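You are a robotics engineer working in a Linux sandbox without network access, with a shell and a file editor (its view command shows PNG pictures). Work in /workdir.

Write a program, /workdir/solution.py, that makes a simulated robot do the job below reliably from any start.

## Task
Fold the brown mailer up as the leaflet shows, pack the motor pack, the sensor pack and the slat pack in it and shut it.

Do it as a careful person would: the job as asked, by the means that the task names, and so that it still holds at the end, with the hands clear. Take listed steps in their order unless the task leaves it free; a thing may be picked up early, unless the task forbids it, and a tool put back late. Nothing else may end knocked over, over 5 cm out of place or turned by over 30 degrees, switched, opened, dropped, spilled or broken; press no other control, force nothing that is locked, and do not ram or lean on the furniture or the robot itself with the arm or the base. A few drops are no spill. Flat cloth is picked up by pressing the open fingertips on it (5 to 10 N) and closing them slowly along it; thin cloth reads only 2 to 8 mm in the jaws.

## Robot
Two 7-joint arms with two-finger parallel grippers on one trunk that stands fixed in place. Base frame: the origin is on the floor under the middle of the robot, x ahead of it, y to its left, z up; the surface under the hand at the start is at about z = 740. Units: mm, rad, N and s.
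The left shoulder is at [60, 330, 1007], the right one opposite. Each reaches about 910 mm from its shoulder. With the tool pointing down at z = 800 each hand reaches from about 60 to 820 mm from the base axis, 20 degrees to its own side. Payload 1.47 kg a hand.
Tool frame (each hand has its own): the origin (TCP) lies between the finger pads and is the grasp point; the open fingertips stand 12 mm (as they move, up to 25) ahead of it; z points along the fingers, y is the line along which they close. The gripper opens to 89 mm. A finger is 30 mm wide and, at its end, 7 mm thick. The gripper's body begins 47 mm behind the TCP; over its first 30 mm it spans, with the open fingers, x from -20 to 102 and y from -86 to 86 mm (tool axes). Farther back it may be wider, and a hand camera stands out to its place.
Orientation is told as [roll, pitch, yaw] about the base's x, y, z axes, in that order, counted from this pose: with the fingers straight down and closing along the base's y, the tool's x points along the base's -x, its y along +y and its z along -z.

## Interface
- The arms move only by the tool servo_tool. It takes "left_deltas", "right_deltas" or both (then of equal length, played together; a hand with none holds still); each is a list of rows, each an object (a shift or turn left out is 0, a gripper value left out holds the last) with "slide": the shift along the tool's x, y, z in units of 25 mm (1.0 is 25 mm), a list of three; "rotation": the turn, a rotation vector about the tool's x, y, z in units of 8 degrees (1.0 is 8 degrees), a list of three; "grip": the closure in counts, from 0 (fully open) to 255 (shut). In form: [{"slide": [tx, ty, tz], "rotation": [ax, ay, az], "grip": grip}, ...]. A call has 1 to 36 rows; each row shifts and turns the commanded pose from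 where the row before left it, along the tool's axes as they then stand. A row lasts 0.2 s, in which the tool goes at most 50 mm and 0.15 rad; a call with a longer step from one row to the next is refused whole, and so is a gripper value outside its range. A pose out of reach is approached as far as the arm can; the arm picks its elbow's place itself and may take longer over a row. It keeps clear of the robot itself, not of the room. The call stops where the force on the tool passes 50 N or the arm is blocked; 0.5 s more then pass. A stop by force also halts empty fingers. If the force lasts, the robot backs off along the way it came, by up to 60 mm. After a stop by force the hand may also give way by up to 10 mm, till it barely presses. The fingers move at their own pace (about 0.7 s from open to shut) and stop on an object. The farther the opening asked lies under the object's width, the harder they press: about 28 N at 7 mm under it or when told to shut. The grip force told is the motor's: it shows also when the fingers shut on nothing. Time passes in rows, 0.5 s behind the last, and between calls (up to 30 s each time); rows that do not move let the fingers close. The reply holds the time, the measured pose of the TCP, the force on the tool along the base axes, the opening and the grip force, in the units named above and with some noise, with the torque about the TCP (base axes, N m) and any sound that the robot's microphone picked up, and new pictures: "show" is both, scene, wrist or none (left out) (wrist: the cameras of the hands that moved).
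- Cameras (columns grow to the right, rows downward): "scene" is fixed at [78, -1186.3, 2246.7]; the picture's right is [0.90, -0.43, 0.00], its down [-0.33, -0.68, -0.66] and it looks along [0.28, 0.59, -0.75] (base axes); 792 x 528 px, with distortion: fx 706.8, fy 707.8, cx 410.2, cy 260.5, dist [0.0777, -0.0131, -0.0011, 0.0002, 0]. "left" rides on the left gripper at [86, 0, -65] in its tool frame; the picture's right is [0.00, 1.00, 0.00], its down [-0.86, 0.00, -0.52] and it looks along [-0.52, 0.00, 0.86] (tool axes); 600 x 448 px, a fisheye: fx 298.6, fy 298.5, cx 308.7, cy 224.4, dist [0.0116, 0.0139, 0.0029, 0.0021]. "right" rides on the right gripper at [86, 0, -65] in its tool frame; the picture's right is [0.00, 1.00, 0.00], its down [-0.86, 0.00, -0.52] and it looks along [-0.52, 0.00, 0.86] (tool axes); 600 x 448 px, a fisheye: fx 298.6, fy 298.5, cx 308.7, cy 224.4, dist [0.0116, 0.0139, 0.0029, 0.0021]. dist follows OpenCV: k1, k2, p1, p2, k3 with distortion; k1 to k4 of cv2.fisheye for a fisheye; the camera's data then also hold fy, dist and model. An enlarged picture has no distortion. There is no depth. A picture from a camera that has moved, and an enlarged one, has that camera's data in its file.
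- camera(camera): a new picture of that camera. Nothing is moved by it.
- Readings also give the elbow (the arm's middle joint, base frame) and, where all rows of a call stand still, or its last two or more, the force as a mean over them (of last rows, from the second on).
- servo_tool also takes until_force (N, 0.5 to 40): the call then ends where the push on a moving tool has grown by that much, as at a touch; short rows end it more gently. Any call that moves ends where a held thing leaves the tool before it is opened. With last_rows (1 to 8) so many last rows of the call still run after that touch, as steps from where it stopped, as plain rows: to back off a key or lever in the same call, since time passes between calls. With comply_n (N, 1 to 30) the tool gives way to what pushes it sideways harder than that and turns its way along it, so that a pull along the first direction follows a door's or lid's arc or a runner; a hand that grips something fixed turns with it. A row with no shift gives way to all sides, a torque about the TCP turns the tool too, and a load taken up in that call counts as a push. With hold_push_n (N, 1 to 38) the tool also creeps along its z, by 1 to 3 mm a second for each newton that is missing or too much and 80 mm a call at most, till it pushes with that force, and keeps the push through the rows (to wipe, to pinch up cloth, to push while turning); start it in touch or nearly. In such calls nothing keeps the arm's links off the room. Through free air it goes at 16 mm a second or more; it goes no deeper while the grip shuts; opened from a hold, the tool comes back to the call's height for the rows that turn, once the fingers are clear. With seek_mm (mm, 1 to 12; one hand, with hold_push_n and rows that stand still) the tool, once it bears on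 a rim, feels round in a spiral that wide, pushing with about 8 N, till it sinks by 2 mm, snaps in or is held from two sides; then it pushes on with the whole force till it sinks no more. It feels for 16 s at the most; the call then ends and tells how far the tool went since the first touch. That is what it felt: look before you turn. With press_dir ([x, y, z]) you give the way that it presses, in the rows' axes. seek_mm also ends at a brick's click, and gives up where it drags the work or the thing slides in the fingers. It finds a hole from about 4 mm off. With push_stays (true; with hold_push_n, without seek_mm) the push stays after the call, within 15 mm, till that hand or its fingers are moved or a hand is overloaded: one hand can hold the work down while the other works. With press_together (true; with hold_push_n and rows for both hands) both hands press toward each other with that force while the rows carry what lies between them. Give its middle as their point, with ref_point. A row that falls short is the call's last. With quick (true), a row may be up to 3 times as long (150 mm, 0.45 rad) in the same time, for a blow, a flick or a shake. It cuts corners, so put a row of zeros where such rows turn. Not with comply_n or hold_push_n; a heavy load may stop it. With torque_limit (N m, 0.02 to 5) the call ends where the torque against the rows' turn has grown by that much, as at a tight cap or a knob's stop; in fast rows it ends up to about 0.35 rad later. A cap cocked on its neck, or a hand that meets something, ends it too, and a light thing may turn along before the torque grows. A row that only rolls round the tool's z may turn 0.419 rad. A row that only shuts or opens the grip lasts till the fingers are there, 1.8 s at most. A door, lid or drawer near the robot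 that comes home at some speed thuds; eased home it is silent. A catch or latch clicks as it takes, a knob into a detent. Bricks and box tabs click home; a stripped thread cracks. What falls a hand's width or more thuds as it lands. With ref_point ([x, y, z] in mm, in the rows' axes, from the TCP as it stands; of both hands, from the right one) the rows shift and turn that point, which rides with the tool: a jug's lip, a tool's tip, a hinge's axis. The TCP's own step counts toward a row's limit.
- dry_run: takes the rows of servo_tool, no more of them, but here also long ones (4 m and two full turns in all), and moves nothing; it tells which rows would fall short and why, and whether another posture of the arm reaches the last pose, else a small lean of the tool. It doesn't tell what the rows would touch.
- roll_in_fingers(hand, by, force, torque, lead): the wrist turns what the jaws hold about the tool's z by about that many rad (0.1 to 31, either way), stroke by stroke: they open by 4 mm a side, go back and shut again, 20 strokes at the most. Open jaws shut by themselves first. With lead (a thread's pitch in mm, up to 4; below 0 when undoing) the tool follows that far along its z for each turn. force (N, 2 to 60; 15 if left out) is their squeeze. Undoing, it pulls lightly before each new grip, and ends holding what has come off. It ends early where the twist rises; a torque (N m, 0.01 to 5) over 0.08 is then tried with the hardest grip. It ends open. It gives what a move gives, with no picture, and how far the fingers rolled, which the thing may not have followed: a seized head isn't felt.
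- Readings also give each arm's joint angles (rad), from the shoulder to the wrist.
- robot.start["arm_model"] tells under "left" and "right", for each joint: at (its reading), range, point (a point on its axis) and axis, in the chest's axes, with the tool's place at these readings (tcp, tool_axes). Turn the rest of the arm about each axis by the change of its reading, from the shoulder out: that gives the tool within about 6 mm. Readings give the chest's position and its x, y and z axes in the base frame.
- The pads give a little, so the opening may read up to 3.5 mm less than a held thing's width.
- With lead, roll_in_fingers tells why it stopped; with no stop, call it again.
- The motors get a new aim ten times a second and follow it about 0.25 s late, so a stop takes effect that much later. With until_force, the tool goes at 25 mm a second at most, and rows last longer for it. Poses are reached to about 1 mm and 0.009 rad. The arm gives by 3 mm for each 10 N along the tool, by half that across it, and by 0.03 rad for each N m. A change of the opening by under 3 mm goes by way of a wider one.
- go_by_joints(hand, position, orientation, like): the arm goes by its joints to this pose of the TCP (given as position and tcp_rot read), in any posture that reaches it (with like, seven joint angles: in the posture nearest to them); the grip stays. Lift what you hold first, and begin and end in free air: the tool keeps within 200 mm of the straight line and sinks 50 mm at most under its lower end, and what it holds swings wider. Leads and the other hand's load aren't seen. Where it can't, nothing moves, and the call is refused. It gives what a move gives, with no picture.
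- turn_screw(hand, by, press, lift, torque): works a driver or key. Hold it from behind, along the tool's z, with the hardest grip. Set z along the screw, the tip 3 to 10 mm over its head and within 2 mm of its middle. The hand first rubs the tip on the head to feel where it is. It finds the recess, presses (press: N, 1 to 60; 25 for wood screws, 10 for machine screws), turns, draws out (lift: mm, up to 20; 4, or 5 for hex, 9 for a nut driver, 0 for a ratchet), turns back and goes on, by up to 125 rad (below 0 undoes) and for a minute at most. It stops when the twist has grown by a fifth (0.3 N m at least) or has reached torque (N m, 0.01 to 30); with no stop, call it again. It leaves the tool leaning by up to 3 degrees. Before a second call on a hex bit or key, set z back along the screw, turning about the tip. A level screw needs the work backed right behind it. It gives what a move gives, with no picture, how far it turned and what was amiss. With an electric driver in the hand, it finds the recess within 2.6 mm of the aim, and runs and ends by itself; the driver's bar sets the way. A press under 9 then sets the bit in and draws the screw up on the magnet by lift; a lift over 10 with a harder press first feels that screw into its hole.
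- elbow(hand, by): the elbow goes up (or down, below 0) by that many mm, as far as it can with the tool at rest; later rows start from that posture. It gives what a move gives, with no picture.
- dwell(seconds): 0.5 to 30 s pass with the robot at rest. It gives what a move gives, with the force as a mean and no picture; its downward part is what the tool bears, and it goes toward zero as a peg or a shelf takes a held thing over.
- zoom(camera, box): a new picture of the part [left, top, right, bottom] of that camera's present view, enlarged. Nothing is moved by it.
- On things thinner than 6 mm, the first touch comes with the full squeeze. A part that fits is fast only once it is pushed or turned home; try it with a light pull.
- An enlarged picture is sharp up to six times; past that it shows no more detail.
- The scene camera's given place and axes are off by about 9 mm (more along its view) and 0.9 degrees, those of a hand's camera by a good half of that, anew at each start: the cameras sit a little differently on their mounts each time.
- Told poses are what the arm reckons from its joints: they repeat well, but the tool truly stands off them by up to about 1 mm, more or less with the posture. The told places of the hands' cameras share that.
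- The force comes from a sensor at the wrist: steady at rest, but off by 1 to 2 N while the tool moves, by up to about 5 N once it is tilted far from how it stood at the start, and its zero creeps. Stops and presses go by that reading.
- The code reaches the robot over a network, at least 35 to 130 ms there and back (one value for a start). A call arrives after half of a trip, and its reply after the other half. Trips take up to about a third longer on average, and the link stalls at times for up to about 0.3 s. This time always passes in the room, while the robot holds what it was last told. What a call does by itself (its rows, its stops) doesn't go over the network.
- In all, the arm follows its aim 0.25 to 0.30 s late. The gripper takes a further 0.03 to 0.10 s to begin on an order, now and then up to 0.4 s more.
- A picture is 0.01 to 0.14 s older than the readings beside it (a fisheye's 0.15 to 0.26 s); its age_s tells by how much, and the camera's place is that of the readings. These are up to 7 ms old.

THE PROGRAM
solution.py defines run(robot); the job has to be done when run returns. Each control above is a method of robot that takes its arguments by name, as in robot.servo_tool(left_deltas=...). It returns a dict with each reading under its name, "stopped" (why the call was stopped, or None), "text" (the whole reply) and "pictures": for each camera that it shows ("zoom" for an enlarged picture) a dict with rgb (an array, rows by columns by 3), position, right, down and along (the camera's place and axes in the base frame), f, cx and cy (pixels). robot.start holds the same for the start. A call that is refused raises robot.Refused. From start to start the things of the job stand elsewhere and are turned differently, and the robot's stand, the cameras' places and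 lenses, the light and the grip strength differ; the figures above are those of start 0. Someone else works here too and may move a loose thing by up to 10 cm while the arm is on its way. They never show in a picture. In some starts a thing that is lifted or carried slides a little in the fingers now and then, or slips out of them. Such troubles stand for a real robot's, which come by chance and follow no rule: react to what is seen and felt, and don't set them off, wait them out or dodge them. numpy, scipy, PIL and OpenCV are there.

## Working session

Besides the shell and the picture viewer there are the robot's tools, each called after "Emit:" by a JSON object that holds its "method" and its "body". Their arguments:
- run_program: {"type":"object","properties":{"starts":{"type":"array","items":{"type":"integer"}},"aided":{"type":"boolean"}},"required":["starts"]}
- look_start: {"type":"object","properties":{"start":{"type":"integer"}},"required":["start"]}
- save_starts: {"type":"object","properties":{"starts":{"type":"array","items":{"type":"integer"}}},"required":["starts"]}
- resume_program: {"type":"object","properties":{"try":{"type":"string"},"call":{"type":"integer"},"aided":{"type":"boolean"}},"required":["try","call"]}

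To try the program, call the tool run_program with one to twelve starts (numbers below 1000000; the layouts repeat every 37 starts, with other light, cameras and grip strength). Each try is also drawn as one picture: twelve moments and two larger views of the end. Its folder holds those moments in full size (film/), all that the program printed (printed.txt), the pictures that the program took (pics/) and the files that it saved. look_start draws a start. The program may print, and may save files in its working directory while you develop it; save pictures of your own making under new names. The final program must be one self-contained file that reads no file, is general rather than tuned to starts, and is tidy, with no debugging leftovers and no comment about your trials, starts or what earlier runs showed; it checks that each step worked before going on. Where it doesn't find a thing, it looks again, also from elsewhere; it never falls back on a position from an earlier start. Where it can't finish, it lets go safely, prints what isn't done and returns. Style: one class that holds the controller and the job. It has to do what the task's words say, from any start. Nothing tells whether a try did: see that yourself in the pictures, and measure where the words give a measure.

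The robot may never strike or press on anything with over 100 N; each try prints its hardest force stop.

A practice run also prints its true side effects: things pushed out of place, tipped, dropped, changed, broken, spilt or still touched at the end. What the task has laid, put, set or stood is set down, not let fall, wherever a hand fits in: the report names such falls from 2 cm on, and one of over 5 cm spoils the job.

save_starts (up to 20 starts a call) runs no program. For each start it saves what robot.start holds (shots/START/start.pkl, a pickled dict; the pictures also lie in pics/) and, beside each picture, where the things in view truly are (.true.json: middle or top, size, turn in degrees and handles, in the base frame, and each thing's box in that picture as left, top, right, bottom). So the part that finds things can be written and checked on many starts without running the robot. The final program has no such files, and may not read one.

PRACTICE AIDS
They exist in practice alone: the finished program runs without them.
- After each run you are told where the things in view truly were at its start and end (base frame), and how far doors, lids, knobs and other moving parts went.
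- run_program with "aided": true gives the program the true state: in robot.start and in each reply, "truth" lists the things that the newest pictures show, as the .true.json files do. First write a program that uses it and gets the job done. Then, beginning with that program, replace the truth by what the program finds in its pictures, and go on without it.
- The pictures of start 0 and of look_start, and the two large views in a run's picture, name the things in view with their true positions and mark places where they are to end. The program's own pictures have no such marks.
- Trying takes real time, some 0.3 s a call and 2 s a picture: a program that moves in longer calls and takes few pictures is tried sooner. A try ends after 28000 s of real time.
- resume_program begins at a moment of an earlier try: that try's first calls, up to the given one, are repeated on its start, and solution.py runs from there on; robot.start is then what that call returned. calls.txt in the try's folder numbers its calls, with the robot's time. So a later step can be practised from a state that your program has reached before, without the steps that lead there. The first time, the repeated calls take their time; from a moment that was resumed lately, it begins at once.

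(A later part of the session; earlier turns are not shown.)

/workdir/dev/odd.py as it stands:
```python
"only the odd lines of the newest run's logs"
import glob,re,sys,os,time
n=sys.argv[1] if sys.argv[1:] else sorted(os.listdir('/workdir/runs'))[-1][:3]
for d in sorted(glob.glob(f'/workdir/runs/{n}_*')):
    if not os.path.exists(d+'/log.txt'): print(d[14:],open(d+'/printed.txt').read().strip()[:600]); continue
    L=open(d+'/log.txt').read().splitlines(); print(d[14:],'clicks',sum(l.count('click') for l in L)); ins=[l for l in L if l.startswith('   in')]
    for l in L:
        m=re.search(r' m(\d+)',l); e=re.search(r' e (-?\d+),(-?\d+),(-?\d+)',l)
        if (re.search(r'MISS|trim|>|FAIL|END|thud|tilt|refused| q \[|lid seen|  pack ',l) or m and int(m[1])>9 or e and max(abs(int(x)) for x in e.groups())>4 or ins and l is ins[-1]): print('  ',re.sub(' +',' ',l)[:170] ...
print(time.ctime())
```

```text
truly, parts that move: brown mailer right inner wall turns from 90 (shut) to 0 (open) degrees: 0 at the start, 0 to 109 on the way, 90.9 at the end; brown mailer right wall top turns from 90 (shut) to 0 (open) degrees: 0 at the start, 0 to 98.9 on the way, 88.4 at the end; brown mailer right outer wall turns from 90 (shut) to 0 (open) degrees: -0 at the start, -0.8 to 90.4 on the way, 89.5 at the end; brown mailer right front ear turns from 90 (shut) to 0 (open) degrees: -0 at the start, -2.7 to 159.6 on the way, 89.4 at the end; brown mailer right back ear turns from 90 (shut) to 0 (open) degrees: 0 at the start, -1.2 to 149.9 on the way, 89.5 at the end; brown mailer right lid wing turns from 90 (shut) to 0 (open) degrees: 0 at the start, 0 to 161.9 on the way, 95.6 at the end; brown mailer front wall turns from 90 (shut) to 0 (open) degrees: 0 at the start, 0 to 135.6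 on the way, 86.9 at the end; brown mailer back wall turns from 90 (shut) to 0 (open) degrees: -0 at the start, -0 to 140 on the way, 91.3 at the end

start 398: the program ran to its end; ended at 979 s after 459 calls; force stops 0; side effects: none; picture: runs/060_start398/film.png
truly, at the start (base frame, mm): brown mailer middle [608.0, -97.0, 741.0], turned 76.0 degrees; motor pack middle [452.0, 167.0, 753.0], turned -77.0 degrees; brown mailer inside top [604.0, -96.0, 743.0], turned 76.0 degrees; sensor pack middle [463.0, 261.0, 750.0], turned -6.0 degrees; slat pack middle [434.0, 354.0, 750.0], turned -115.0 degrees; brown mailer lid middle [445.0, -57.0, 741.0], turned to -0.0 degrees (shut 90.0, open 0.0); brown mailer left lid wing middle [421.0, -153.0, 741.0], turned to 0.0 degrees (shut 90.0, open 0.0); brown mailer back wall middle [526.0, -77.0, 741.0], turned to -0.0 degrees (shut 90.0, open 0.0); brown mailer left back ear middle [501.0, -183.0, 741.0], turned to 0.0 degrees (shut 90.0, open 0.0); brown mailer tuck flap middle [368.0, -38.0, 741.0], turned to -0.0 degrees (shut 90.0, open 0.0); folded pink t-shirt middle [650.0, 247.0, 771.0], turned -89.0 degrees; brown mailer right lid wing middle [469.0, 40.0, 741.0], turned to 0.0 degrees (shut 90.0, open 0.0); brown mailer left outer wall middle [579.0, -213.0, 741.0], turned to -0.0 degrees (shut 90.0, open 0.0); brown mailer right back ear middle [553.0, 28.0, 741.0], turned to 0.0 degrees (shut 90.0, open 0.0); folded pink t-shirt middle [658.0, 252.0, 750.0], turned -91.0 degrees; brown mailer left wall top middle [571.0, -246.0, 741.0], turned to 0.0 degrees (shut 90.0, open 0.0)
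truly, at the end (base frame, mm): brown mailer middle [451.0, 37.0, 741.0], turned 88.0 degrees; brown mailer back wall middle [398.0, 38.0, 772.0], turned to 91.3 degrees (shut 90.0, open 0.0); brown mailer lid middle [451.0, 37.0, 800.0], turned to 91.3 degrees (shut 90.0, open 0.0); brown mailer right wall top middle [454.0, 122.0, 802.0], turned to 91.7 degrees (shut 90.0, open 0.0); brown mailer left wall top middle [449.0, -48.0, 803.0], turned to 90.2 degrees (shut 90.0, open 0.0); brown mailer right lid wing middle [453.0, 111.0, 778.0], turned to 97.7 degrees (shut 90.0, open 0.0); brown mailer left lid wing middle [448.0, -38.0, 778.0], turned to 95.1 degrees (shut 90.0, open 0.0); brown mailer right inner wall middle [454.0, 118.0, 772.0], turned to 87.6 degrees (shut 90.0, open 0.0); brown mailer left inner wall middle [449.0, -45.0, 773.0], turned to 89.1 degrees (shut 90.0, open 0.0); brown mailer right outer wall middle [454.0, 125.0, 772.0], turned to 89.5 degrees (shut 90.0, open 0.0); brown mailer left outer wall middle [449.0, -52.0, 772.0], turned to 89.5 degrees (shut 90.0, open 0.0); brown mailer tuck flap middle [503.0, 35.0, 771.0], turned to 88.3 degrees (shut 90.0, open 0.0); brown mailer front wall middle [507.0, 35.0, 772.0], turned to 87.4 degrees (shut 90.0, open 0.0); folded pink t-shirt middle [650.0, 247.0, 771.0], turned -89.0 degrees; folded pink t-shirt middle [658.0, 252.0, 750.0], turned -91.0 degrees; motor clamp middle [500.0, 555.0, 758.0], turned -90.0 degrees
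truly, parts that move: brown mailer lid turns from 90 (shut) to 0 (open) degrees: -0 at the start, -3.4 to 91.3 on the way, 91.3 at the end; brown mailer left lid wing turns from 90 (shut) to 0 (open) degrees: 0 at the start, 0 to 161.6 on the way, 95.1 at the end; brown mailer back wall turns from 90 (shut) to 0 (open) degrees: -0 at the start, -0 to 139.9 on the way, 91.3 at the end; brown mailer left back ear turns from 90 (shut) to 0 (open) degrees: 0 at the start, -7.7 to 160.9 on the way, 89.5 at the end; brown mailer tuck flap turns from 90 (shut) to 0 (open) degrees: -0 at the start, -0 to 101.6 on the way, 88.3 at the end; brown mailer right lid wing turns from 90 (shut) to 0 (open) degrees: 0 at the start, 0 to 165.5 on the way, 97.7 at the end; brown mailer left outer wall turns from 90 (shut) to 0 (open) degrees: -0 at the start, -0.1 to 90.4 on the way, 89.5 at the end; brown mailer right back ear turns from 90 (shut) to 0 (open) degrees: 0 at the start, -1.3 to 150.3 on the way, 89.5 at the end

start 382: the program ran to its end; ended at 901 s after 427 calls; force stops 0; side effects: none; picture: runs/060_start382/film.png
truly, at the start (base frame, mm): brown mailer middle [590.0, -333.0, 741.0], turned -105.0 degrees; motor pack middle [455.0, 160.0, 753.0], turned -135.0 degrees; brown mailer inside top [594.0, -334.0, 743.0], turned -105.0 degrees; sensor pack middle [412.0, 78.0, 750.0], turned 90.0 degrees; slat pack middle [428.0, -192.0, 750.0], turned 130.0 degrees; brown mailer right front ear middle [482.0, -416.0, 741.0], turned to -0.0 degrees (shut 90.0, open 0.0); brown mailer right wall top middle [550.0, -480.0, 741.0], turned to 0.0 degrees (shut 90.0, open 0.0); brown mailer right outer wall middle [559.0, -448.0, 741.0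], turned to -0.0 degrees (shut 90.0, open 0.0); brown mailer right inner wall middle [542.0, -512.0, 741.0], turned to 0.0 degrees (shut 90.0, open 0.0); brown mailer front wall middle [509.0, -311.0, 741.0], turned to 0.0 degrees (shut 90.0, open 0.0); brown mailer right back ear middle [642.0, -459.0, 741.0], turned to 0.0 degrees (shut 90.0, open 0.0); folded pink t-shirt middle [650.0, 47.0, 771.0], turned -89.0 degrees; brown mailer back wall middle [672.0, -355.0, 741.0], turned to -0.0 degrees (shut 90.0, open 0.0); folded pink t-shirt middle [658.0, 52.0, 750.0], turned -91.0 degrees; pink t-shirt middle [513.0, -713.0, 760.0], its own corners (two of the hem, then the upper outer ends) [[606.0, -785.0, 796.0], [611.0, -730.0, 749.0], [599.0, -631.0, 781.0], [440.0, -835.0, 780.0]], the middle of its top edge [395.0, -598.0, 773.0], 32% lying open; brown mailer left front ear middle [538.0, -206.0, 741.0], turned to -0.0 degrees (shut 90.0, open 0.0)
truly, at the end (base frame, mm): brown mailer middle [454.0, -57.0, 741.0], turned 90.0 degrees; brown mailer back wall middle [401.0, -57.0, 772.0], turned to 91.3 degrees (shut 90.0, open 0.0); brown mailer lid middle [454.0, -57.0, 800.0], turned to 91.3 degrees (shut 90.0, open 0.0); brown mailer left wall top middle [454.0, -142.0, 803.0], turned to 89.1 degrees (shut 90.0, open 0.0); brown mailer right wall top middle [454.0, 28.0, 802.0], turned to 91.2 degrees (shut 90.0, open 0.0); brown mailer right lid wing middle [453.0, 18.0, 778.0], turned to 94.2 degrees (shut 90.0, open 0.0); brown mailer left inner wall middle [454.0, -139.0, 773.0], turned to 90.2 degrees (shut 90.0, open 0.0); brown mailer right inner wall middle [454.0, 24.0, 772.0], turned to 88.1 degrees (shut 90.0, open 0.0); brown mailer left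 outer wall middle [454.0, -146.0, 772.0], turned to 89.5 degrees (shut 90.0, open 0.0); brown mailer right outer wall middle [454.0, 31.0, 772.0], turned to 89.5 degrees (shut 90.0, open 0.0); brown mailer tuck flap middle [506.0, -57.0, 771.0], turned to 88.3 degrees (shut 90.0, open 0.0); brown mailer front wall middle [509.0, -57.0, 772.0], turned to 87.6 degrees (shut 90.0, open 0.0); folded pink t-shirt middle [650.0, 62.0, 771.0], turned -97.0 degrees; folded pink t-shirt middle [659.0, 58.0, 750.0], turned -100.0 degrees; motor clamp middle [500.0, 355.0, 758.0], turned -90.0 degrees; end sensor middle [570.0, 356.0, 754.0], turned -90.0 degrees
truly, parts that move: brown mailer right front ear turns from 90 (shut) to 0 (open) degrees: -0 at the start, -8.8 to 164.1 on the way, 89.5 at the end; brown mailer right wall top turns from 90 (shut) to 0 (open) degrees: 0 at the start, 0 to 99.4 on the way, 91.2 at the end; brown mailer right outer wall turns from 90 (shut) to 0 (open) degrees: -0 at the start, -0 to 90.4 on the way, 89.5 at the end; brown mailer right inner wall turns from 90 (shut) to 0 (open) degrees: 0 at the start, 0 to 103.2 on the way, 88.1 at the end; brown mailer front wall turns from 90 (shut) to 0 (open) degrees: 0 at the start, 0 to 138.8 on the way, 87.6 at the end; brown mailer right back ear turns from 90 (shut) to 0 (open) degrees: 0 at the start, -1.2 to 150.2 on the way, 89.5 at the end; brown mailer back wall turns from 90 (shut) to 0 (open) degrees: -0 at the start, -0 to 139.6 on the way, 91.3 at the end; brown mailer left front ear turns from 90 (shut) to 0 (open) degrees: -0 at the start, -8.8 to 160 on the way, 89.5 at the end

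start 399: the program ran to its end; ended at 964 s after 466 calls; force stops 0; side effects: none; picture: runs/060_start399/film.png
truly, at the start (base frame, mm): brown mailer middle [508.0, -91.0, 741.0], turned -120.0 degrees; motor pack middle [450.0, 154.0, 753.0], turned 146.0 degrees; brown mailer inside top [511.0, -93.0, 743.0], turned -120.0 degrees; sensor pack middle [421.0, 275.0, 750.0], turned -6.0 degrees; slat pack middle [399.0, 54.0, 750.0], turned 72.0 degrees; brown mailer left front ear middle [489.0, 45.0, 741.0], turned to -0.0 degrees (shut 90.0, open 0.0); brown mailer right outer wall middle [449.0, -194.0, 741.0], turned to -0.0 degrees (shut 90.0, open 0.0); brown mailer right wall top middle [432.0, -223.0, 741.0], turned to 0.0 degrees (shut 90.0, open 0.0); brown mailer right front ear middle [382.0, -144.0, 741.0], turned to -0.0 degrees (shut 90.0, open 0.0); brown mailer right inner wall middle [416.0, -252.0, 741.0], turned to 0.0 degrees (shut 90.0, open 0.0); folded pink t-shirt middle [650.0, 247.0, 771.0], turned -89.0 degrees; brown mailer left inner wall middle [600.0, 71.0, 741.0], turned to 0.0 degrees (shut 90.0, open 0.0); brown mailer right back ear middle [526.0, -226.0, 741.0], turned to 0.0 degrees (shut 90.0, open 0.0); brown mailer left wall top middle [583.0, 42.0, 741.0], turned to 0.0 degrees (shut 90.0, open 0.0); brown mailer front wall middle [435.0, -49.0, 741.0], turned to 0.0 degrees (shut 90.0, open 0.0); brown mailer left outer wall middle [567.0, 13.0, 741.0], turned to -0.0 degrees (shut 90.0, open 0.0)
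truly, at the end (base frame, mm): brown mailer middle [447.0, 40.0, 741.0], turned 91.0 degrees; brown mailer back wall middle [393.0, 39.0, 772.0], turned to 91.2 degrees (shut 90.0, open 0.0); brown mailer lid middle [446.0, 40.0, 800.0], turned to 91.3 degrees (shut 90.0, open 0.0); brown mailer left wall top middle [448.0, -45.0, 802.0], turned to 90.7 degrees (shut 90.0, open 0.0); brown mailer right wall top middle [445.0, 125.0, 802.0], turned to 91.8 degrees (shut 90.0, open 0.0); brown mailer right lid wing middle [445.0, 115.0, 778.0], turned to 93.3 degrees (shut 90.0, open 0.0); brown mailer left inner wall middle [448.0, -42.0, 772.0], turned to 88.6 degrees (shut 90.0, open 0.0); brown mailer right inner wall middle [445.0, 121.0, 772.0], turned to 87.5 degrees (shut 90.0, open 0.0); brown mailer left outer wall middle [448.0, -49.0, 772.0], turned to 89.5 degrees (shut 90.0, open 0.0); brown mailer right outer wall middle [445.0, 128.0, 772.0], turned to 89.6 degrees (shut 90.0, open 0.0); brown mailer tuck flap middle [498.0, 41.0, 771.0], turned to 88.3 degrees (shut 90.0, open 0.0); brown mailer front wall middle [502.0, 41.0, 772.0], turned to 88.3 degrees (shut 90.0, open 0.0); folded pink t-shirt middle [650.0, 247.0, 771.0], turned -89.0 degrees; folded pink t-shirt middle [658.0, 252.0, 750.0], turned -91.0 degrees; motor clamp middle [500.0, 555.0, 758.0], turned -90.0 degrees; end sensor middle [570.0, 556.0, 754.0], turned -90.0 degrees
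truly, parts that move: brown mailer left front ear turns from 90 (shut) to 0 (open) degrees: -0 at the start, -2.9 to 154.5 on the way, 89.5 at the end; brown mailer right outer wall turns from 90 (shut) to 0 (open) degrees: -0 at the start, -0 to 90.4 on the way, 89.6 at the end; brown mailer right wall top turns from 90 (shut) to 0 (open) degrees: 0 at the start, 0 to 99.6 on the way, 91.8 at the end; brown mailer right front ear turns from 90 (shut) to 0 (open) degrees: -0 at the start, -2.9 to 156.2 on the way, 89.5 at the end; brown mailer right inner wall turns from 90 (shut) to 0 (open) degrees: 0 at the start, 0 to 108.9 on the way, 87.5 at the end; brown mailer left inner wall turns from 90 (shut) to 0 (open) degrees: 0 at the start, 0 to 108.7 on the way, 88.6 at the end; brown mailer right back ear turns from 90 (shut) to 0 (open) degrees: 0 at the start, -1.3 to 151.5 on the way, 89.5 at the end; brown mailer left wall top turns from 90 (shut) to 0 (open) degrees: 0 at the start, -0.1 to 99.6 on the way, 90.7 at the end

start 400: the program ran to its end; ended at 977 s after 465 calls; force stops 0; side effects: none; picture: runs/060_start400/film.png
truly, at the start (base frame, mm): brown mailer middle [592.0, -175.0, 741.0], turned -63.0 degrees; motor pack middle [422.0, 71.0, 753.0], turned 76.0 degrees; brown mailer inside top [595.0, -173.0, 743.0], turned -63.0 degrees; sensor pack middle [401.0, -47.0, 750.0], turned -45.0 degrees; slat pack middle [421.0, 179.0, 750.0], turned -167.0 degrees; brown mailer left front ear middle [468.0, -116.0, 741.0], turned to -0.0 degrees (shut 90.0, open 0.0); brown mailer front wall middle [517.0, -213.0, 741.0], turned to 0.0 degrees (shut 90.0, open 0.0); folded pink t-shirt middle [650.0, 147.0,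 771.0], turned -89.0 degrees; brown mailer left inner wall middle [507.0, -9.0, 741.0], turned to 0.0 degrees (shut 90.0, open 0.0); brown mailer left outer wall middle [537.0, -69.0, 741.0], turned to -0.0 degrees (shut 90.0, open 0.0); brown mailer right front ear middle [568.0, -309.0, 741.0], turned to -0.0 degrees (shut 90.0, open 0.0); brown mailer left wall top middle [522.0, -39.0, 741.0], turned to 0.0 degrees (shut 90.0, open 0.0); folded pink t-shirt middle [658.0, 152.0, 750.0], turned -91.0 degrees; brown mailer right outer wall middle [646.0, -280.0, 741.0], turned to -0.0 degrees (shut 90.0, open 0.0); brown mailer left back ear middle [616.0, -40.0, 741.0], turned to 0.0 degrees (shut 90.0, open 0.0); brown mailer back wall middle [667.0, -136.0, 741.0], turned to -0.0 degrees (shut 90.0, open 0.0)
truly, at the end (base frame, mm): brown mailer middle [450.0, 36.0, 741.0], turned 92.0 degrees; brown mailer back wall middle [397.0, 34.0, 772.0], turned to 91.3 degrees (shut 90.0, open 0.0); brown mailer lid middle [450.0, 36.0, 800.0], turned to 91.3 degrees (shut 90.0, open 0.0); brown mailer left wall top middle [453.0, -49.0, 803.0], turned to 88.7 degrees (shut 90.0, open 0.0); brown mailer right wall top middle [447.0, 121.0, 802.0], turned to 91.7 degrees (shut 90.0, open 0.0); brown mailer left lid wing middle [452.0, -39.0, 778.0], turned to 95.6 degrees (shut 90.0, open 0.0); brown mailer right lid wing middle [447.0, 111.0, 778.0], turned to 94.4 degrees (shut 90.0, open 0.0); brown mailer left inner wall middle [453.0, -45.0, 773.0], turned to 90.6 degrees (shut 90.0, open 0.0); brown mailer right inner wall middle [447.0, 117.0, 772.0], turned to 87.6 degrees (shut 90.0, open 0.0); brown mailer left outer wall middle [453.0, -53.0, 772.0], turned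 to 89.5 degrees (shut 90.0, open 0.0); brown mailer right outer wall middle [447.0, 124.0, 772.0], turned to 89.5 degrees (shut 90.0, open 0.0); brown mailer tuck flap middle [501.0, 38.0, 771.0], turned to 88.3 degrees (shut 90.0, open 0.0); brown mailer front wall middle [505.0, 38.0, 772.0], turned to 87.9 degrees (shut 90.0, open 0.0); folded pink t-shirt middle [650.0, 147.0, 771.0], turned -89.0 degrees; folded pink t-shirt middle [658.0, 152.0, 750.0], turned -91.0 degrees; motor clamp middle [500.0, 455.0, 758.0], turned -90.0 degrees
truly, parts that move: brown mailer left front ear turns from 90 (shut) to 0 (open) degrees: -0 at the start, -4.2 to 157.1 on the way, 89.5 at the end; brown mailer front wall turns from 90 (shut) to 0 (open) degrees: 0 at the start, 0 to 136.6 on the way, 87.9 at the end; brown mailer left inner wall turns from 90 (shut) to 0 (open) degrees: 0 at the start, -0.5 to 109 on the way, 90.6 at the end; brown mailer left outer wall turns from 90 (shut) to 0 (open) degrees: -0 at the start, -0.1 to 90.5 on the way, 89.5 at the end; brown mailer right front ear turns from 90 (shut) to 0 (open) degrees: -0 at the start, -4.2 to 160.3 on the way, 89.5 at the end; brown mailer left wall top turns from 90 (shut) to 0 (open) degrees: 0 at the start, 0 to 99.2 on the way, 88.7 at the end; brown mailer right outer wall turns from 90 (shut) to 0 (open) degrees: -0 at the start, -0 to 90.4 on the way, 89.5 at the end; brown mailer left back ear turns from 90 (shut) to 0 (open) degrees: 0 at the start, -8.8 to 160.4 on the way, 89.5 at the end

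start 402: the program ran to its end; ended at 948 s after 467 calls; force stops 0; side effects: none; picture: runs/060_start402/film.png
truly, at the start (base frame, mm): brown mailer middle [526.0, -247.0, 741.0], turned -114.0 degrees; motor pack middle [452.0, -14.0, 753.0], turned 164.0 degrees; brown mailer inside top [530.0, -249.0, 743.0], turned -114.0 degrees; sensor pack middle [395.0, -124.0, 750.0], turned 174.0 degrees; slat pack middle [429.0, 74.0, 750.0], turned 76.0 degrees; brown mailer right front ear middle [406.0, -312.0, 741.0], turned to -0.0 degrees (shut 90.0, open 0.0); brown mailer right outer wall middle [477.0, -356.0, 741.0], turned to -0.0 degrees (shut 90.0, open 0.0); brown mailer right wall top middle [463.0, -386.0, 741.0], turned to 0.0 degrees (shut 90.0, open 0.0); brown mailer right inner wall middle [450.0, -417.0, 741.0], turned to 0.0 degrees (shut 90.0, open 0.0); brown mailer front wall middle [450.0, -213.0, 741.0], turned to 0.0 degrees (shut 90.0, open 0.0); brown mailer right back ear middle [557.0, -381.0, 741.0], turned to 0.0 degrees (shut 90.0, open 0.0); brown mailer back wall middle [603.0, -282.0, 741.0], turned to -0.0 degrees (shut 90.0, open 0.0); brown mailer left front ear middle [495.0, -114.0, 741.0], turned to -0.0 degrees (shut 90.0, open 0.0); brown mailer right lid wing middle [638.0, -407.0, 741.0], turned to 0.0 degrees (shut 90.0, open 0.0); brown mailer left outer wall middle [575.0, -139.0, 741.0], turned to -0.0 degrees (shut 90.0, open 0.0); brown mailer lid middle [679.0, -316.0, 741.0], turned to -0.0 degrees (shut 90.0, open 0.0)
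truly, at the end (base frame, mm): brown mailer middle [448.0, -7.0, 741.0], turned 91.0 degrees; brown mailer back wall middle [395.0, -8.0, 772.0], turned to 91.3 degrees (shut 90.0, open 0.0); brown mailer lid middle [448.0, -7.0, 800.0], turned to 91.3 degrees (shut 90.0, open 0.0); brown mailer left wall top middle [450.0, -93.0, 803.0], turned to 89.0 degrees (shut 90.0, open 0.0); brown mailer right wall top middle [446.0, 78.0, 802.0], turned to 91.7 degrees (shut 90.0, open 0.0); brown mailer right lid wing middle [446.0, 67.0, 778.0], turned to 96.4 degrees (shut 90.0, open 0.0); brown mailer left inner wall middle [450.0, -89.0, 773.0], turned to 90.4 degrees (shut 90.0, open 0.0); brown mailer right inner wall middle [446.0, 74.0, 772.0], turned to 87.6 degrees (shut 90.0, open 0.0); brown mailer left outer wall middle [450.0, -96.0, 772.0], turned to 89.5 degrees (shut 90.0, open 0.0); brown mailer right outer wall middle [446.0, 81.0, 772.0], turned to 89.5 degrees (shut 90.0, open 0.0); brown mailer tuck flap middle [500.0, -6.0, 771.0], turned to 88.3 degrees (shut 90.0, open 0.0); brown mailer front wall middle [504.0, -6.0, 772.0], turned to 87.3 degrees (shut 90.0, open 0.0); folded pink t-shirt middle [650.0, 97.0, 771.0], turned -89.0 degrees; motor clamp middle [500.0, 405.0, 758.0], turned -90.0 degrees; folded pink t-shirt middle [658.0, 102.0, 750.0], turned -91.0 degrees; end sensor middle [570.0, 406.0, 754.0], turned -90.0 degrees
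truly, parts that move: brown mailer right front ear turns from 90 (shut) to 0 (open) degrees: -0 at the start, -4.3 to 159.4 on the way, 89.5 at the end; brown mailer right outer wall turns from 90 (shut) to 0 (open) degrees: -0 at the start, -0 to 90.4 on the way, 89.5 at the end; brown mailer right wall top turns from 90 (shut) to 0 (open) degrees: 0 at the start, 0 to 99.5 on the way, 91.7 at the end; brown mailer right inner wall turns from 90 (shut) to 0 (open) degrees: 0 at the start, 0 to 108.9 on the way, 87.6 at the end; brown mailer front wall turns from 90 (shut) to 0 (open) degrees: 0 at the start, 0 to 136.6 on the way, 87.3 at the end; brown mailer right back ear turns from 90 (shut) to 0 (open) degrees: 0 at the start, -1.2 to 150.8 on the way, 89.5 at the end; brown mailer back wall turns from 90 (shut) to 0 (open) degrees: -0 at the start, -0 to 140 on the way, 91.3 at the end; brown mailer left front ear turns from 90 (shut) to 0 (open) degrees: -0 at the start, -4.3 to 155.5 on the way, 89.5 at the end

start 403: the program ran to its end; ended at 918 s after 438 calls; force stops 0; side effects: none; picture: runs/060_start403/film.png
truly, at the start (base frame, mm): brown mailer middle [497.0, -179.0, 741.0], turned -116.0 degrees; motor pack middle [416.0, 23.0, 753.0], turned 0.0 degrees; brown mailer inside top [501.0, -181.0, 743.0], turned -116.0 degrees; sensor pack middle [426.0, 121.0, 750.0], turned -103.0 degrees; slat pack middle [420.0, 212.0, 750.0], turned 64.0 degrees; brown mailer right outer wall middle [445.0, -286.0, 741.0], turned to -0.0 degrees (shut 90.0, open 0.0); brown mailer right wall top middle [430.0, -316.0, 741.0], turned to 0.0 degrees (shut 90.0, open 0.0); brown mailer right front ear middle [375.0, -240.0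, 741.0], turned to -0.0 degrees (shut 90.0, open 0.0); brown mailer right back ear middle [524.0, -313.0, 741.0], turned to 0.0 degrees (shut 90.0, open 0.0); brown mailer front wall middle [421.0, -142.0, 741.0], turned to 0.0 degrees (shut 90.0, open 0.0); brown mailer right inner wall middle [415.0, -346.0, 741.0], turned to 0.0 degrees (shut 90.0, open 0.0); brown mailer back wall middle [573.0, -216.0, 741.0], turned to -0.0 degrees (shut 90.0, open 0.0); brown mailer right lid wing middle [604.0, -342.0, 741.0], turned to 0.0 degrees (shut 90.0, open 0.0); brown mailer left outer wall middle [549.0, -72.0, 741.0], turned to -0.0 degrees (shut 90.0, open 0.0); brown mailer lid middle [647.0, -253.0, 741.0], turned to -0.0 degrees (shut 90.0, open 0.0); brown mailer left front ear middle [470.0, -45.0, 741.0], turned to -0.0 degrees (shut 90.0, open 0.0)
truly, at the end (base frame, mm): brown mailer middle [450.0, 40.0, 741.0], turned 88.0 degrees; brown mailer back wall middle [397.0, 42.0, 772.0], turned to 91.3 degrees (shut 90.0, open 0.0); brown mailer lid middle [450.0, 40.0, 800.0], turned to 91.3 degrees (shut 90.0, open 0.0); brown mailer right wall top middle [453.0, 125.0, 802.0], turned to 91.5 degrees (shut 90.0, open 0.0); brown mailer left wall top middle [447.0, -46.0, 803.0], turned to 88.3 degrees (shut 90.0, open 0.0); brown mailer right lid wing middle [452.0, 114.0, 778.0], turned to 96.0 degrees (shut 90.0, open 0.0); brown mailer left lid wing middle [446.0, -36.0, 778.0], turned to 94.7 degrees (shut 90.0, open 0.0); brown mailer right inner wall middle [453.0, 121.0, 772.0], turned to 87.9 degrees (shut 90.0, open 0.0); brown mailer left inner wall middle [447.0, -42.0, 773.0], turned to 91.0 degrees (shut 90.0, open 0.0); brown mailer right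 outer wall middle [453.0, 128.0, 772.0], turned to 89.5 degrees (shut 90.0, open 0.0); brown mailer left outer wall middle [446.0, -49.0, 772.0], turned to 89.5 degrees (shut 90.0, open 0.0); brown mailer tuck flap middle [501.0, 38.0, 771.0], turned to 88.3 degrees (shut 90.0, open 0.0); brown mailer front wall middle [505.0, 37.0, 772.0], turned to 87.4 degrees (shut 90.0, open 0.0); brown mailer left front ear middle [478.0, -47.0, 772.0], turned to 89.5 degrees (shut 90.0, open 0.0); folded pink t-shirt middle [650.0, 147.0, 771.0], turned -89.0 degrees; folded pink t-shirt middle [658.0, 152.0, 750.0], turned -91.0 degrees
truly, parts that move: brown mailer right outer wall turns from 90 (shut) to 0 (open) degrees: -0 at the start, -0 to 90.4 on the way, 89.5 at the end; brown mailer right wall top turns from 90 (shut) to 0 (open) degrees: 0 at the start, 0 to 99.4 on the way, 91.5 at the end; brown mailer right front ear turns from 90 (shut) to 0 (open) degrees: -0 at the start, -2.9 to 157.5 on the way, 89.5 at the end; brown mailer right back ear turns from 90 (shut) to 0 (open) degrees: 0 at the start, -1.2 to 148.3 on the way, 89.5 at the end; brown mailer front wall turns from 90 (shut) to 0 (open) degrees: 0 at the start, 0 to 135.8 on the way, 87.4 at the end; brown mailer right inner wall turns from 90 (shut) to 0 (open) degrees: 0 at the start, 0 to 106.3 on the way, 87.9 at the end; brown mailer back wall turns from 90 (shut) to 0 (open) degrees: -0 at the start, -0 to 139.9 on the way, 91.3 at the end; brown mailer right lid wing turns from 90 (shut) to 0 (open) degrees: 0 at the start, 0 to 163 on the way, 96 at the end

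start 404: the program ran to its end; ended at 946 s after 447 calls; force stops 0; side effects: none; picture: runs/060_start404/film.png
truly, at the start (base frame, mm): brown mailer middle [564.0, -197.0, 741.0], turned -120.0 degrees; motor pack middle [434.0, 78.0, 753.0], turned 93.0 degrees; brown mailer inside top [568.0, -199.0, 743.0], turned -120.0 degrees; sensor pack middle [429.0, -39.0, 750.0], turned -125.0 degrees; slat pack middle [446.0, 181.0, 750.0], turned -82.0 degrees; folded pink t-shirt middle [650.0, 147.0, 771.0], turned -89.0 degrees; folded pink t-shirt middle [658.0, 152.0, 750.0], turned -91.0 degrees; brown mailer right front ear middle [438.0, -250.0, 741.0], turned to -0.0 degrees (shut 90.0, open 0.0); brown mailer left front ear middle [546.0, -61.0, 741.0], turned to -0.0 degrees (shut 90.0, open 0.0); brown mailer front wall middle [491.0, -155.0, 741.0], turned to 0.0 degrees (shut 90.0, open 0.0); brown mailer right outer wall middle [505.0, -300.0, 741.0], turned to -0.0 degrees (shut 90.0, open 0.0); brown mailer right wall top middle [488.0, -329.0, 741.0], turned to 0.0 degrees (shut 90.0, open 0.0); brown mailer right inner wall middle [472.0, -358.0, 741.0], turned to 0.0 degrees (shut 90.0, open 0.0); brown mailer left inner wall middle [657.0, -35.0, 741.0], turned to 0.0 degrees (shut 90.0, open 0.0); brown mailer left wall top middle [640.0, -64.0, 741.0], turned to 0.0 degrees (shut 90.0, open 0.0); motor clamp middle [500.0, 455.0, 758.0], turned -90.0 degrees
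truly, at the end (base frame, mm): brown mailer middle [445.0, 37.0, 741.0], turned 90.0 degrees; brown mailer back wall middle [392.0, 38.0, 772.0], turned to 91.3 degrees (shut 90.0, open 0.0); brown mailer lid middle [445.0, 37.0, 800.0], turned to 91.3 degrees (shut 90.0, open 0.0); brown mailer right wall top middle [445.0, 123.0, 802.0], turned to 90.6 degrees (shut 90.0, open 0.0); brown mailer left wall top middle [445.0, -48.0, 803.0], turned to 89.0 degrees (shut 90.0, open 0.0); brown mailer right lid wing middle [445.0, 111.0, 778.0], turned to 97.7 degrees (shut 90.0, open 0.0); brown mailer right inner wall middle [445.0, 119.0, 772.0], turned to 88.7 degrees (shut 90.0, open 0.0); brown mailer left inner wall middle [445.0, -44.0, 773.0], turned to 90.3 degrees (shut 90.0, open 0.0); brown mailer right outer wall middle [445.0, 126.0, 772.0], turned to 89.5 degrees (shut 90.0, open 0.0); brown mailer left outer wall middle [445.0, -51.0, 772.0], turned to 89.5 degrees (shut 90.0, open 0.0); brown mailer tuck flap middle [497.0, 37.0, 771.0], turned to 88.3 degrees (shut 90.0, open 0.0); brown mailer front wall middle [501.0, 37.0, 772.0], turned to 87.3 degrees (shut 90.0, open 0.0); brown mailer left front ear middle [477.0, -48.0, 772.0], turned to 89.5 degrees (shut 90.0, open 0.0); folded pink t-shirt middle [650.0, 147.0, 771.0], turned -89.0 degrees; folded pink t-shirt middle [658.0, 152.0, 750.0], turned -91.0 degrees; motor clamp middle [500.0, 455.0, 758.0], turned -90.0 degrees
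truly, parts that move: brown mailer right front ear turns from 90 (shut) to 0 (open) degrees: -0 at the start, -2.4 to 155.5 on the way, 89.5 at the end; brown mailer left front ear turns from 90 (shut) to 0 (open) degrees: -0 at the start, -2.4 to 155.1 on the way, 89.5 at the end; brown mailer front wall turns from 90 (shut) to 0 (open) degrees: 0 at the start, 0 to 135.7 on the way, 87.3 at the end; brown mailer right outer wall turns from 90 (shut) to 0 (open) degrees: -0 at the start, -0 to 90.4 on the way, 89.5 at the end; brown mailer right wall top turns from 90 (shut) to 0 (open) degrees: 0 at the start, 0 to 99.5 on the way, 90.6 at the end; brown mailer right inner wall turns from 90 (shut) to 0 (open) degrees: 0 at the start, 0 to 104.6 on the way, 88.7 at the end; brown mailer left inner wall turns from 90 (shut) to 0 (open) degrees: 0 at the start, 0 to 109.3 on the way, 90.3 at the end; brown mailer left wall top turns from 90 (shut) to 0 (open) degrees: 0 at the start, -0.2 to 99.4 on the way, 89 at the end

start 405: the program ran to its end; ended at 912 s after 436 calls; force stops 0; side effects: none; picture: runs/060_start405/film.png
truly, at the start (base frame, mm): brown mailer middle [561.0, -185.0, 741.0], turned -141.0 degrees; motor pack middle [448.0, 25.0, 753.0], turned 15.0 degrees; brown mailer inside top [564.0, -189.0, 743.0], turned -141.0 degrees; sensor pack middle [446.0, 212.0, 750.0], turned 126.0 degrees; slat pack middle [456.0, 120.0, 750.0], turned 81.0 degrees; folded pink t-shirt middle [650.0, 147.0, 771.0], turned -89.0 degrees; folded pink t-shirt middle [658.0, 152.0, 750.0], turned -91.0 degrees; brown mailer right front ear middle [424.0, -189.0, 741.0], turned to -0.0 degrees (shut 90.0, open 0.0); brown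 mailer right wall top middle [442.0, -282.0, 741.0], turned to 0.0 degrees (shut 90.0, open 0.0); brown mailer right inner wall middle [416.0, -303.0, 741.0], turned to 0.0 degrees (shut 90.0, open 0.0); brown mailer right outer wall middle [469.0, -260.0, 741.0], turned to -0.0 degrees (shut 90.0, open 0.0); brown mailer left front ear middle [593.0, -52.0, 741.0], turned to -0.0 degrees (shut 90.0, open 0.0); motor clamp middle [500.0, 455.0, 758.0], turned -90.0 degrees; end sensor middle [570.0, 456.0, 754.0], turned -90.0 degrees; brown mailer right back ear middle [529.0, -318.0, 741.0], turned to 0.0 degrees (shut 90.0, open 0.0); brown mailer front wall middle [508.0, -120.0, 741.0], turned to 0.0 degrees (shut 90.0, open 0.0)
truly, at the end (base frame, mm): brown mailer middle [453.0, 39.0, 741.0], turned 90.0 degrees; brown mailer back wall middle [399.0, 40.0, 772.0], turned to 91.3 degrees (shut 90.0, open 0.0); brown mailer lid middle [452.0, 39.0, 800.0], turned to 91.3 degrees (shut 90.0, open 0.0); brown mailer right wall top middle [453.0, 125.0, 802.0], turned to 91.0 degrees (shut 90.0, open 0.0); brown mailer left wall top middle [452.0, -46.0, 802.0], turned to 91.2 degrees (shut 90.0, open 0.0); brown mailer right lid wing middle [452.0, 114.0, 778.0], turned to 96.6 degrees (shut 90.0, open 0.0); brown mailer left lid wing middle [451.0, -35.0, 778.0], turned to 96.1 degrees (shut 90.0, open 0.0); brown mailer right inner wall middle [453.0, 121.0, 772.0], turned to 88.3 degrees (shut 90.0, open 0.0); brown mailer left inner wall middle [452.0, -42.0, 772.0], turned to 88.1 degrees (shut 90.0, open 0.0); brown mailer right outer wall middle [453.0, 128.0, 772.0], turned to 89.5 degrees (shut 90.0, open 0.0); brown mailer left outer wall middle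 [452.0, -49.0, 772.0], turned to 89.5 degrees (shut 90.0, open 0.0); brown mailer tuck flap middle [504.0, 39.0, 771.0], turned to 88.2 degrees (shut 90.0, open 0.0); brown mailer front wall middle [508.0, 39.0, 772.0], turned to 87.0 degrees (shut 90.0, open 0.0); brown mailer left front ear middle [484.0, -46.0, 772.0], turned to 89.4 degrees (shut 90.0, open 0.0); folded pink t-shirt middle [650.0, 147.0, 771.0], turned -89.0 degrees; folded pink t-shirt middle [658.0, 152.0, 750.0], turned -91.0 degrees
truly, parts that move: brown mailer right front ear turns from 90 (shut) to 0 (open) degrees: -0 at the start, -2.5 to 159 on the way, 89.4 at the end; brown mailer right wall top turns from 90 (shut) to 0 (open) degrees: 0 at the start, 0 to 99.5 on the way, 91 at the end; brown mailer right inner wall turns from 90 (shut) to 0 (open) degrees: 0 at the start, 0 to 108.8 on the way, 88.3 at the end; brown mailer right outer wall turns from 90 (shut) to 0 (open) degrees: -0 at the start, -0 to 90.4 on the way, 89.5 at the end; brown mailer left front ear turns from 90 (shut) to 0 (open) degrees: -0 at the start, -2.5 to 156.8 on the way, 89.4 at the end; brown mailer right back ear turns from 90 (shut) to 0 (open) degrees: 0 at the start, -1.2 to 148.9 on the way, 89.5 at the end; brown mailer front wall turns from 90 (shut) to 0 (open) degrees: 0 at the start, 0 to 135.7 on the way, 87 at the end; brown mailer right lid wing turns from 90 (shut) to 0 (open) degrees: 0 at the start, 0 to 163.9 on the way, 96.6 at the end

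start 406: the program ran to its end; ended at 932 s after 441 calls; force stops 0; side effects: none; picture: runs/060_start406/film.png
truly, at the start (base frame, mm): brown mailer middle [566.0, -161.0, 741.0], turned -122.0 degrees; motor pack middle [449.0, 157.0, 753.0], turned 3.0 degrees; brown mailer inside top [569.0, -163.0, 743.0], turned -122.0 degrees; sensor pack middle [397.0, 267.0, 750.0], turned 6.0 degrees; slat pack middle [416.0, 44.0, 750.0], turned 55.0 degrees; brown mailer right front ear middle [437.0, -208.0, 741.0], turned to -0.0 degrees (shut 90.0, open 0.0); brown mailer right outer wall middle [502.0, -261.0, 741.0], turned to -0.0 degrees (shut 90.0, open 0.0); brown mailer right wall top middle [484.0, -290.0, 741.0], turned to 0.0 degrees (shut 90.0, open 0.0); brown mailer front wall middle [495.0, -116.0, 741.0], turned to 0.0 degrees (shut 90.0, open 0.0); brown mailer right inner wall middle [466.0, -318.0, 741.0], turned to 0.0 degrees (shut 90.0, open 0.0); folded pink t-shirt middle [650.0, 147.0, 771.0], turned -89.0 degrees; brown mailer left front ear middle [554.0, -25.0, 741.0], turned to -0.0 degrees (shut 90.0, open 0.0); folded pink t-shirt middle [658.0, 152.0, 750.0], turned -91.0 degrees; brown mailer right back ear middle [578.0, -297.0, 741.0], turned to 0.0 degrees (shut 90.0, open 0.0); brown mailer back wall middle [637.0, -206.0, 741.0], turned to -0.0 degrees (shut 90.0, open 0.0); brown mailer left inner wall middle [666.0, -4.0, 741.0], turned to 0.0 degrees (shut 90.0, open 0.0)
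truly, at the end (base frame, mm): brown mailer middle [450.0, 39.0, 741.0], turned 91.0 degrees; brown mailer back wall middle [397.0, 38.0, 772.0], turned to 91.3 degrees (shut 90.0, open 0.0); brown mailer lid middle [450.0, 39.0, 800.0], turned to 91.3 degrees (shut 90.0, open 0.0); brown mailer left wall top middle [451.0, -46.0, 802.0], turned to 91.2 degrees (shut 90.0, open 0.0); brown mailer right wall top middle [449.0, 124.0, 802.0], turned to 91.9 degrees (shut 90.0, open 0.0); brown mailer left lid wing middle [450.0, -36.0, 778.0], turned to 96.2 degrees (shut 90.0, open 0.0); brown mailer right lid wing middle [448.0, 114.0, 778.0], turned to 94.0 degrees (shut 90.0, open 0.0); brown mailer left inner wall middle [451.0, -43.0, 772.0], turned to 88.2 degrees (shut 90.0, open 0.0); brown mailer right inner wall middle [449.0, 120.0, 772.0], turned to 87.5 degrees (shut 90.0, open 0.0); brown mailer left outer wall middle [451.0, -50.0, 772.0], turned to 89.5 degrees (shut 90.0, open 0.0); brown mailer right outer wall middle [449.0, 127.0, 772.0], turned to 89.5 degrees (shut 90.0, open 0.0); brown mailer tuck flap middle [502.0, 39.0, 771.0], turned to 88.3 degrees (shut 90.0, open 0.0); brown mailer front wall middle [506.0, 39.0, 772.0], turned to 87.3 degrees (shut 90.0, open 0.0); folded pink t-shirt middle [650.0, 147.0, 771.0], turned -89.0 degrees; folded pink t-shirt middle [658.0, 152.0, 750.0], turned -91.0 degrees; motor clamp middle [500.0, 455.0, 758.0], turned -90.0 degrees
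truly, parts that move: brown mailer right front ear turns from 90 (shut) to 0 (open) degrees: -0 at the start, -5.9 to 160.5 on the way, 89.5 at the end; brown mailer right outer wall turns from 90 (shut) to 0 (open) degrees: -0 at the start, -0 to 90.4 on the way, 89.5 at the end; brown mailer right wall top turns from 90 (shut) to 0 (open) degrees: 0 at the start, 0 to 99.5 on the way, 91.9 at the end; brown mailer front wall turns from 90 (shut) to 0 (open) degrees: 0 at the start, 0 to 137.3 on the way, 87.3 at the end; brown mailer right inner wall turns from 90 (shut) to 0 (open) degrees: 0 at the start, 0 to 104.2 on the way, 87.5 at the end; brown mailer left front ear turns from 90 (shut) to 0 (open) degrees: -0 at the start, -5.9 to 158.8 on the way, 89.5 at the end; brown mailer right back ear turns from 90 (shut) to 0 (open) degrees: 0 at the start, -1.2 to 149 on the way, 89.5 at the end; brown mailer back wall turns from 90 (shut) to 0 (open) degrees: -0 at the start, -0 to 140.1 on the way, 91.3 at the end
```

```bash
cd /workdir && cp dev/main.py dev/main_v5.py && python3 dev/odd.py 060 | cut -c1-170 | head -90
```

```text
060_start374 clicks 4
   trim_back #163 m3 489,-166,91 bw=88 rbe=90 rfe=90 | l:3
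    > Drawing back: the sensor pack slipped out of the jaws.
    in -48,49,2 match 16,36,26 |-49,-11,13,1 |49,6,13,2 |1,4,16,0
    lid seen 93
   END 928.6 
060_start375 clicks 4
   trim_back #163 m3 454,-117,90 bw=90 
    > Drawing back: the jaws did not close on the slat pack.
    in -45,56,5 match 24,6,13 |-45,6,13,0 |52,3,13,2 |5,4,16,0
    lid seen 94
   END 967.2 
060_start382 clicks 4
   trim_back #148 m3 458,-216,90 e 3,-1,0 bw=89 rfe=90 
    in -50,51,0 match 22,14,17 |-51,2,13,-3 |52,1,13,2 |1,2,16,0
    lid seen 92
   END 901.2 
060_start390 clicks 4
   trim_back #163 m4 485,-121,91 bw=89 rfe=90 | bw:86 l:4
    pack slat pack 400 0.015 -33,167,41 475,87,753 0
    pack slat pack 400 0.017 -18,179,17 475,87,753 0
    pack slat pack 400 0.024 -58,-146,51 475,87,753 0
    find_packs l #352 e -22,22,11 F 18,42,-9 q [0.7 0. 0.6]
    pack slat pack 400 0.001 89,-65,10 475,87,753 0
    find_packs l #355 e 0,38,8 F -1,0,-1 q [ 0.3 -0.4 0.1]
    pack slat pack 400 0.008 51,165,-65 475,87,753 0
    > Drawing back: the slat pack is nowhere to be seen.
    in -49,55,2 match 20,5,17 |-49,7,13,-3 |53,6,13,2 |3,6,16,0
    lid seen 93
   END 976.3 
060_start398 clicks 4
   trim_back #164 m2 457,-50,90 bw=89 rbe=90 
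    in -47,54,5 match 25,26,26 |-48,9,13,-2 |53,4,13,4 |4,7,16,0
    press_lid l #438 e -1,-4,8 F 8,8,37 q [ 0.4 0.2 -0.9]
    shut_lid l #439 e 1,2,-23 F 0,0,0 q [0.1 0. 0.2]
    lid seen 85
    lid seen 90
   END 978.6 
060_start399 clicks 4
    pack slat pack 130 0.038 0,2,-14 399,54,750 0
    > Drawing back: the jaws did not close on the slat pack.
   trim_back #174 m3 457,-50,90 bw=91 
   trim_back #179 m3 456,-50,90 tilt3 
   trim_back #184 m4 455,-50,90 tilt5 e -2,2,0 fw=89 | bw:94
   lfe #196 m3,4,3,4 455,-50,90 tilt3 lbe=81 lfe=89 | l:2 lbe:88
   low #209 m3,6,23 456,-50,90 tilt2 e -2,4,0 bw=90 lbe=90 
    pack slat pack 130 0.109 -1,-1,5 396,528,750 0
    in -49,52,2 match 26,34,17 |-51,6,13,-3 |51,5,13,4 |1,5,16,0
    press_lid l #458 e 0,-1,-6 F 5,6,21 q [ 0.3 0.3 -0.9]
    lid seen 93
   END 963.8 
060_start400 clicks 4
   trim_back #165 m3 452,-121,91 bw=92 fw=88 rbe=90 rfe=90 
   trim_back #170 m3 451,-121,91 tilt4 | bw:95
   lfe #182 m3,4,3,4 451,-121,91 tilt3 lbe=89 lfe=91 | bw:95
    in -52,50,0 match 24,25,25 |-53,4,13,-4 |49,3,13,2 |-1,4,16,0
    crease_flap l #411 e 1,-6,14 F 5,-4,20 q [0.3 0.4 0.7]
    press_lid l #444 e -1,-5,12 F 9,6,38 q [ 0.3 0.3 -0.8]
    shut_lid l #445 e 1,3,-23 F 0,0,0 q [0.1 0.1 0.2]
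    lid seen 79
    lid seen 93
   END 977.2 
060_start402 clicks 4
    look_round l #1 e 1,0,0 F 0,0,0 q [ 0.6 0. -2.6] right hand out of reach, approached as far as the arm can: row 10 (row 10: joint 7 at its end (1 is at the shoulder);
    look_round r #1 e -45,-142,9 F 0,0,0 q [-2.5 0.5 3.1] right hand out of reach, approached as far as the arm can: row 10 (row 10: joint 7 at its end (1 is at the shoul
    > Drawing back: a move ended early (out of reach).
    back_off r #3 e 0,0,0 F 0,0,0 q [-2.5 0.5 3.1]
    look_round l #7 e -4,-24,156 F 0,0,0 q [ 0.6 0. -2.5] right hand out of reach, approached as far as the arm can: row 2 (row 2: the arm would meet the robot's body; sh
    look_round r #7 e -57,-179,170 F 0,0,0 q [-2.6 0.4 3.1] right hand out of reach, approached as far as the arm can: row 2 (row 2: the arm would meet the robot's body; 
    > Drawing back: a move ended early (out of reach).
    back_off l #8 e -1,0,-73 F 0,0,0 q [ 0.6 0. -2.5] left hand out of reach, approached as far as the arm can: row 2 (row 2: the arm is stretched; short by 12.0 mm and 0
    back_off r #10 e 0,0,-83 F 0,0,0 q [-2.6 0.4 3.1] right hand out of reach, approached as far as the arm can: row 1 (row 1: the arm would meet the robot's body; short 
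    back_off r #11 e 0,0,0 F 0,0,0 q [-2.8 0.5 2.9]
    raise_front_wall l #113 e -1,-2,74 F 0,0,0 q [-0.8 2.1 1.6] stopped in row 14 (left hand): the arm was blocked (arm near the robot's body); the commanded pose is now 
    > Drawing back: a move ended early (stopped in row 14 (left hand): the arm was blocked (arm near the robot's bod
   fw #121 MISS m6,6,5,4 429,-168,-93 
    raise_front_wall l #126 e 0,0,43 F 0,0,0 q [-0.9 2.2 1.7] stopped in row 15 (left hand): the arm was blocked (arm near the robot's body); the commanded pose is now th
    > Drawing back: a move ended early (stopped in row 15 (left hand): the arm was blocked (arm near the robot's bod
   fw #134 MISS m6,7,6,4 429,-169,-93 
   trim_back #187 m3 455,-166,91 bw=90 rbe=90 
    in -52,52,1 match 25,41,36 |-52,4,13,-4 |52,5,13,3 |1,4,16,0
    press_lid l #459 e -1,-1,-6 F 6,5,28 q [ 0.4 0.3 -0.8]
    lid seen 92
   END 947.8 
060_start403 clicks 4
   trim_back #155 m3 457,-117,90 bw=88 rbe=90 
    in -48,50,1 match 23,24,20 |-49,8,13,-2 |49,8,13,2 |0,6,16,0
    lid seen 93
   END 918.2 
060_start404 clicks 4
```

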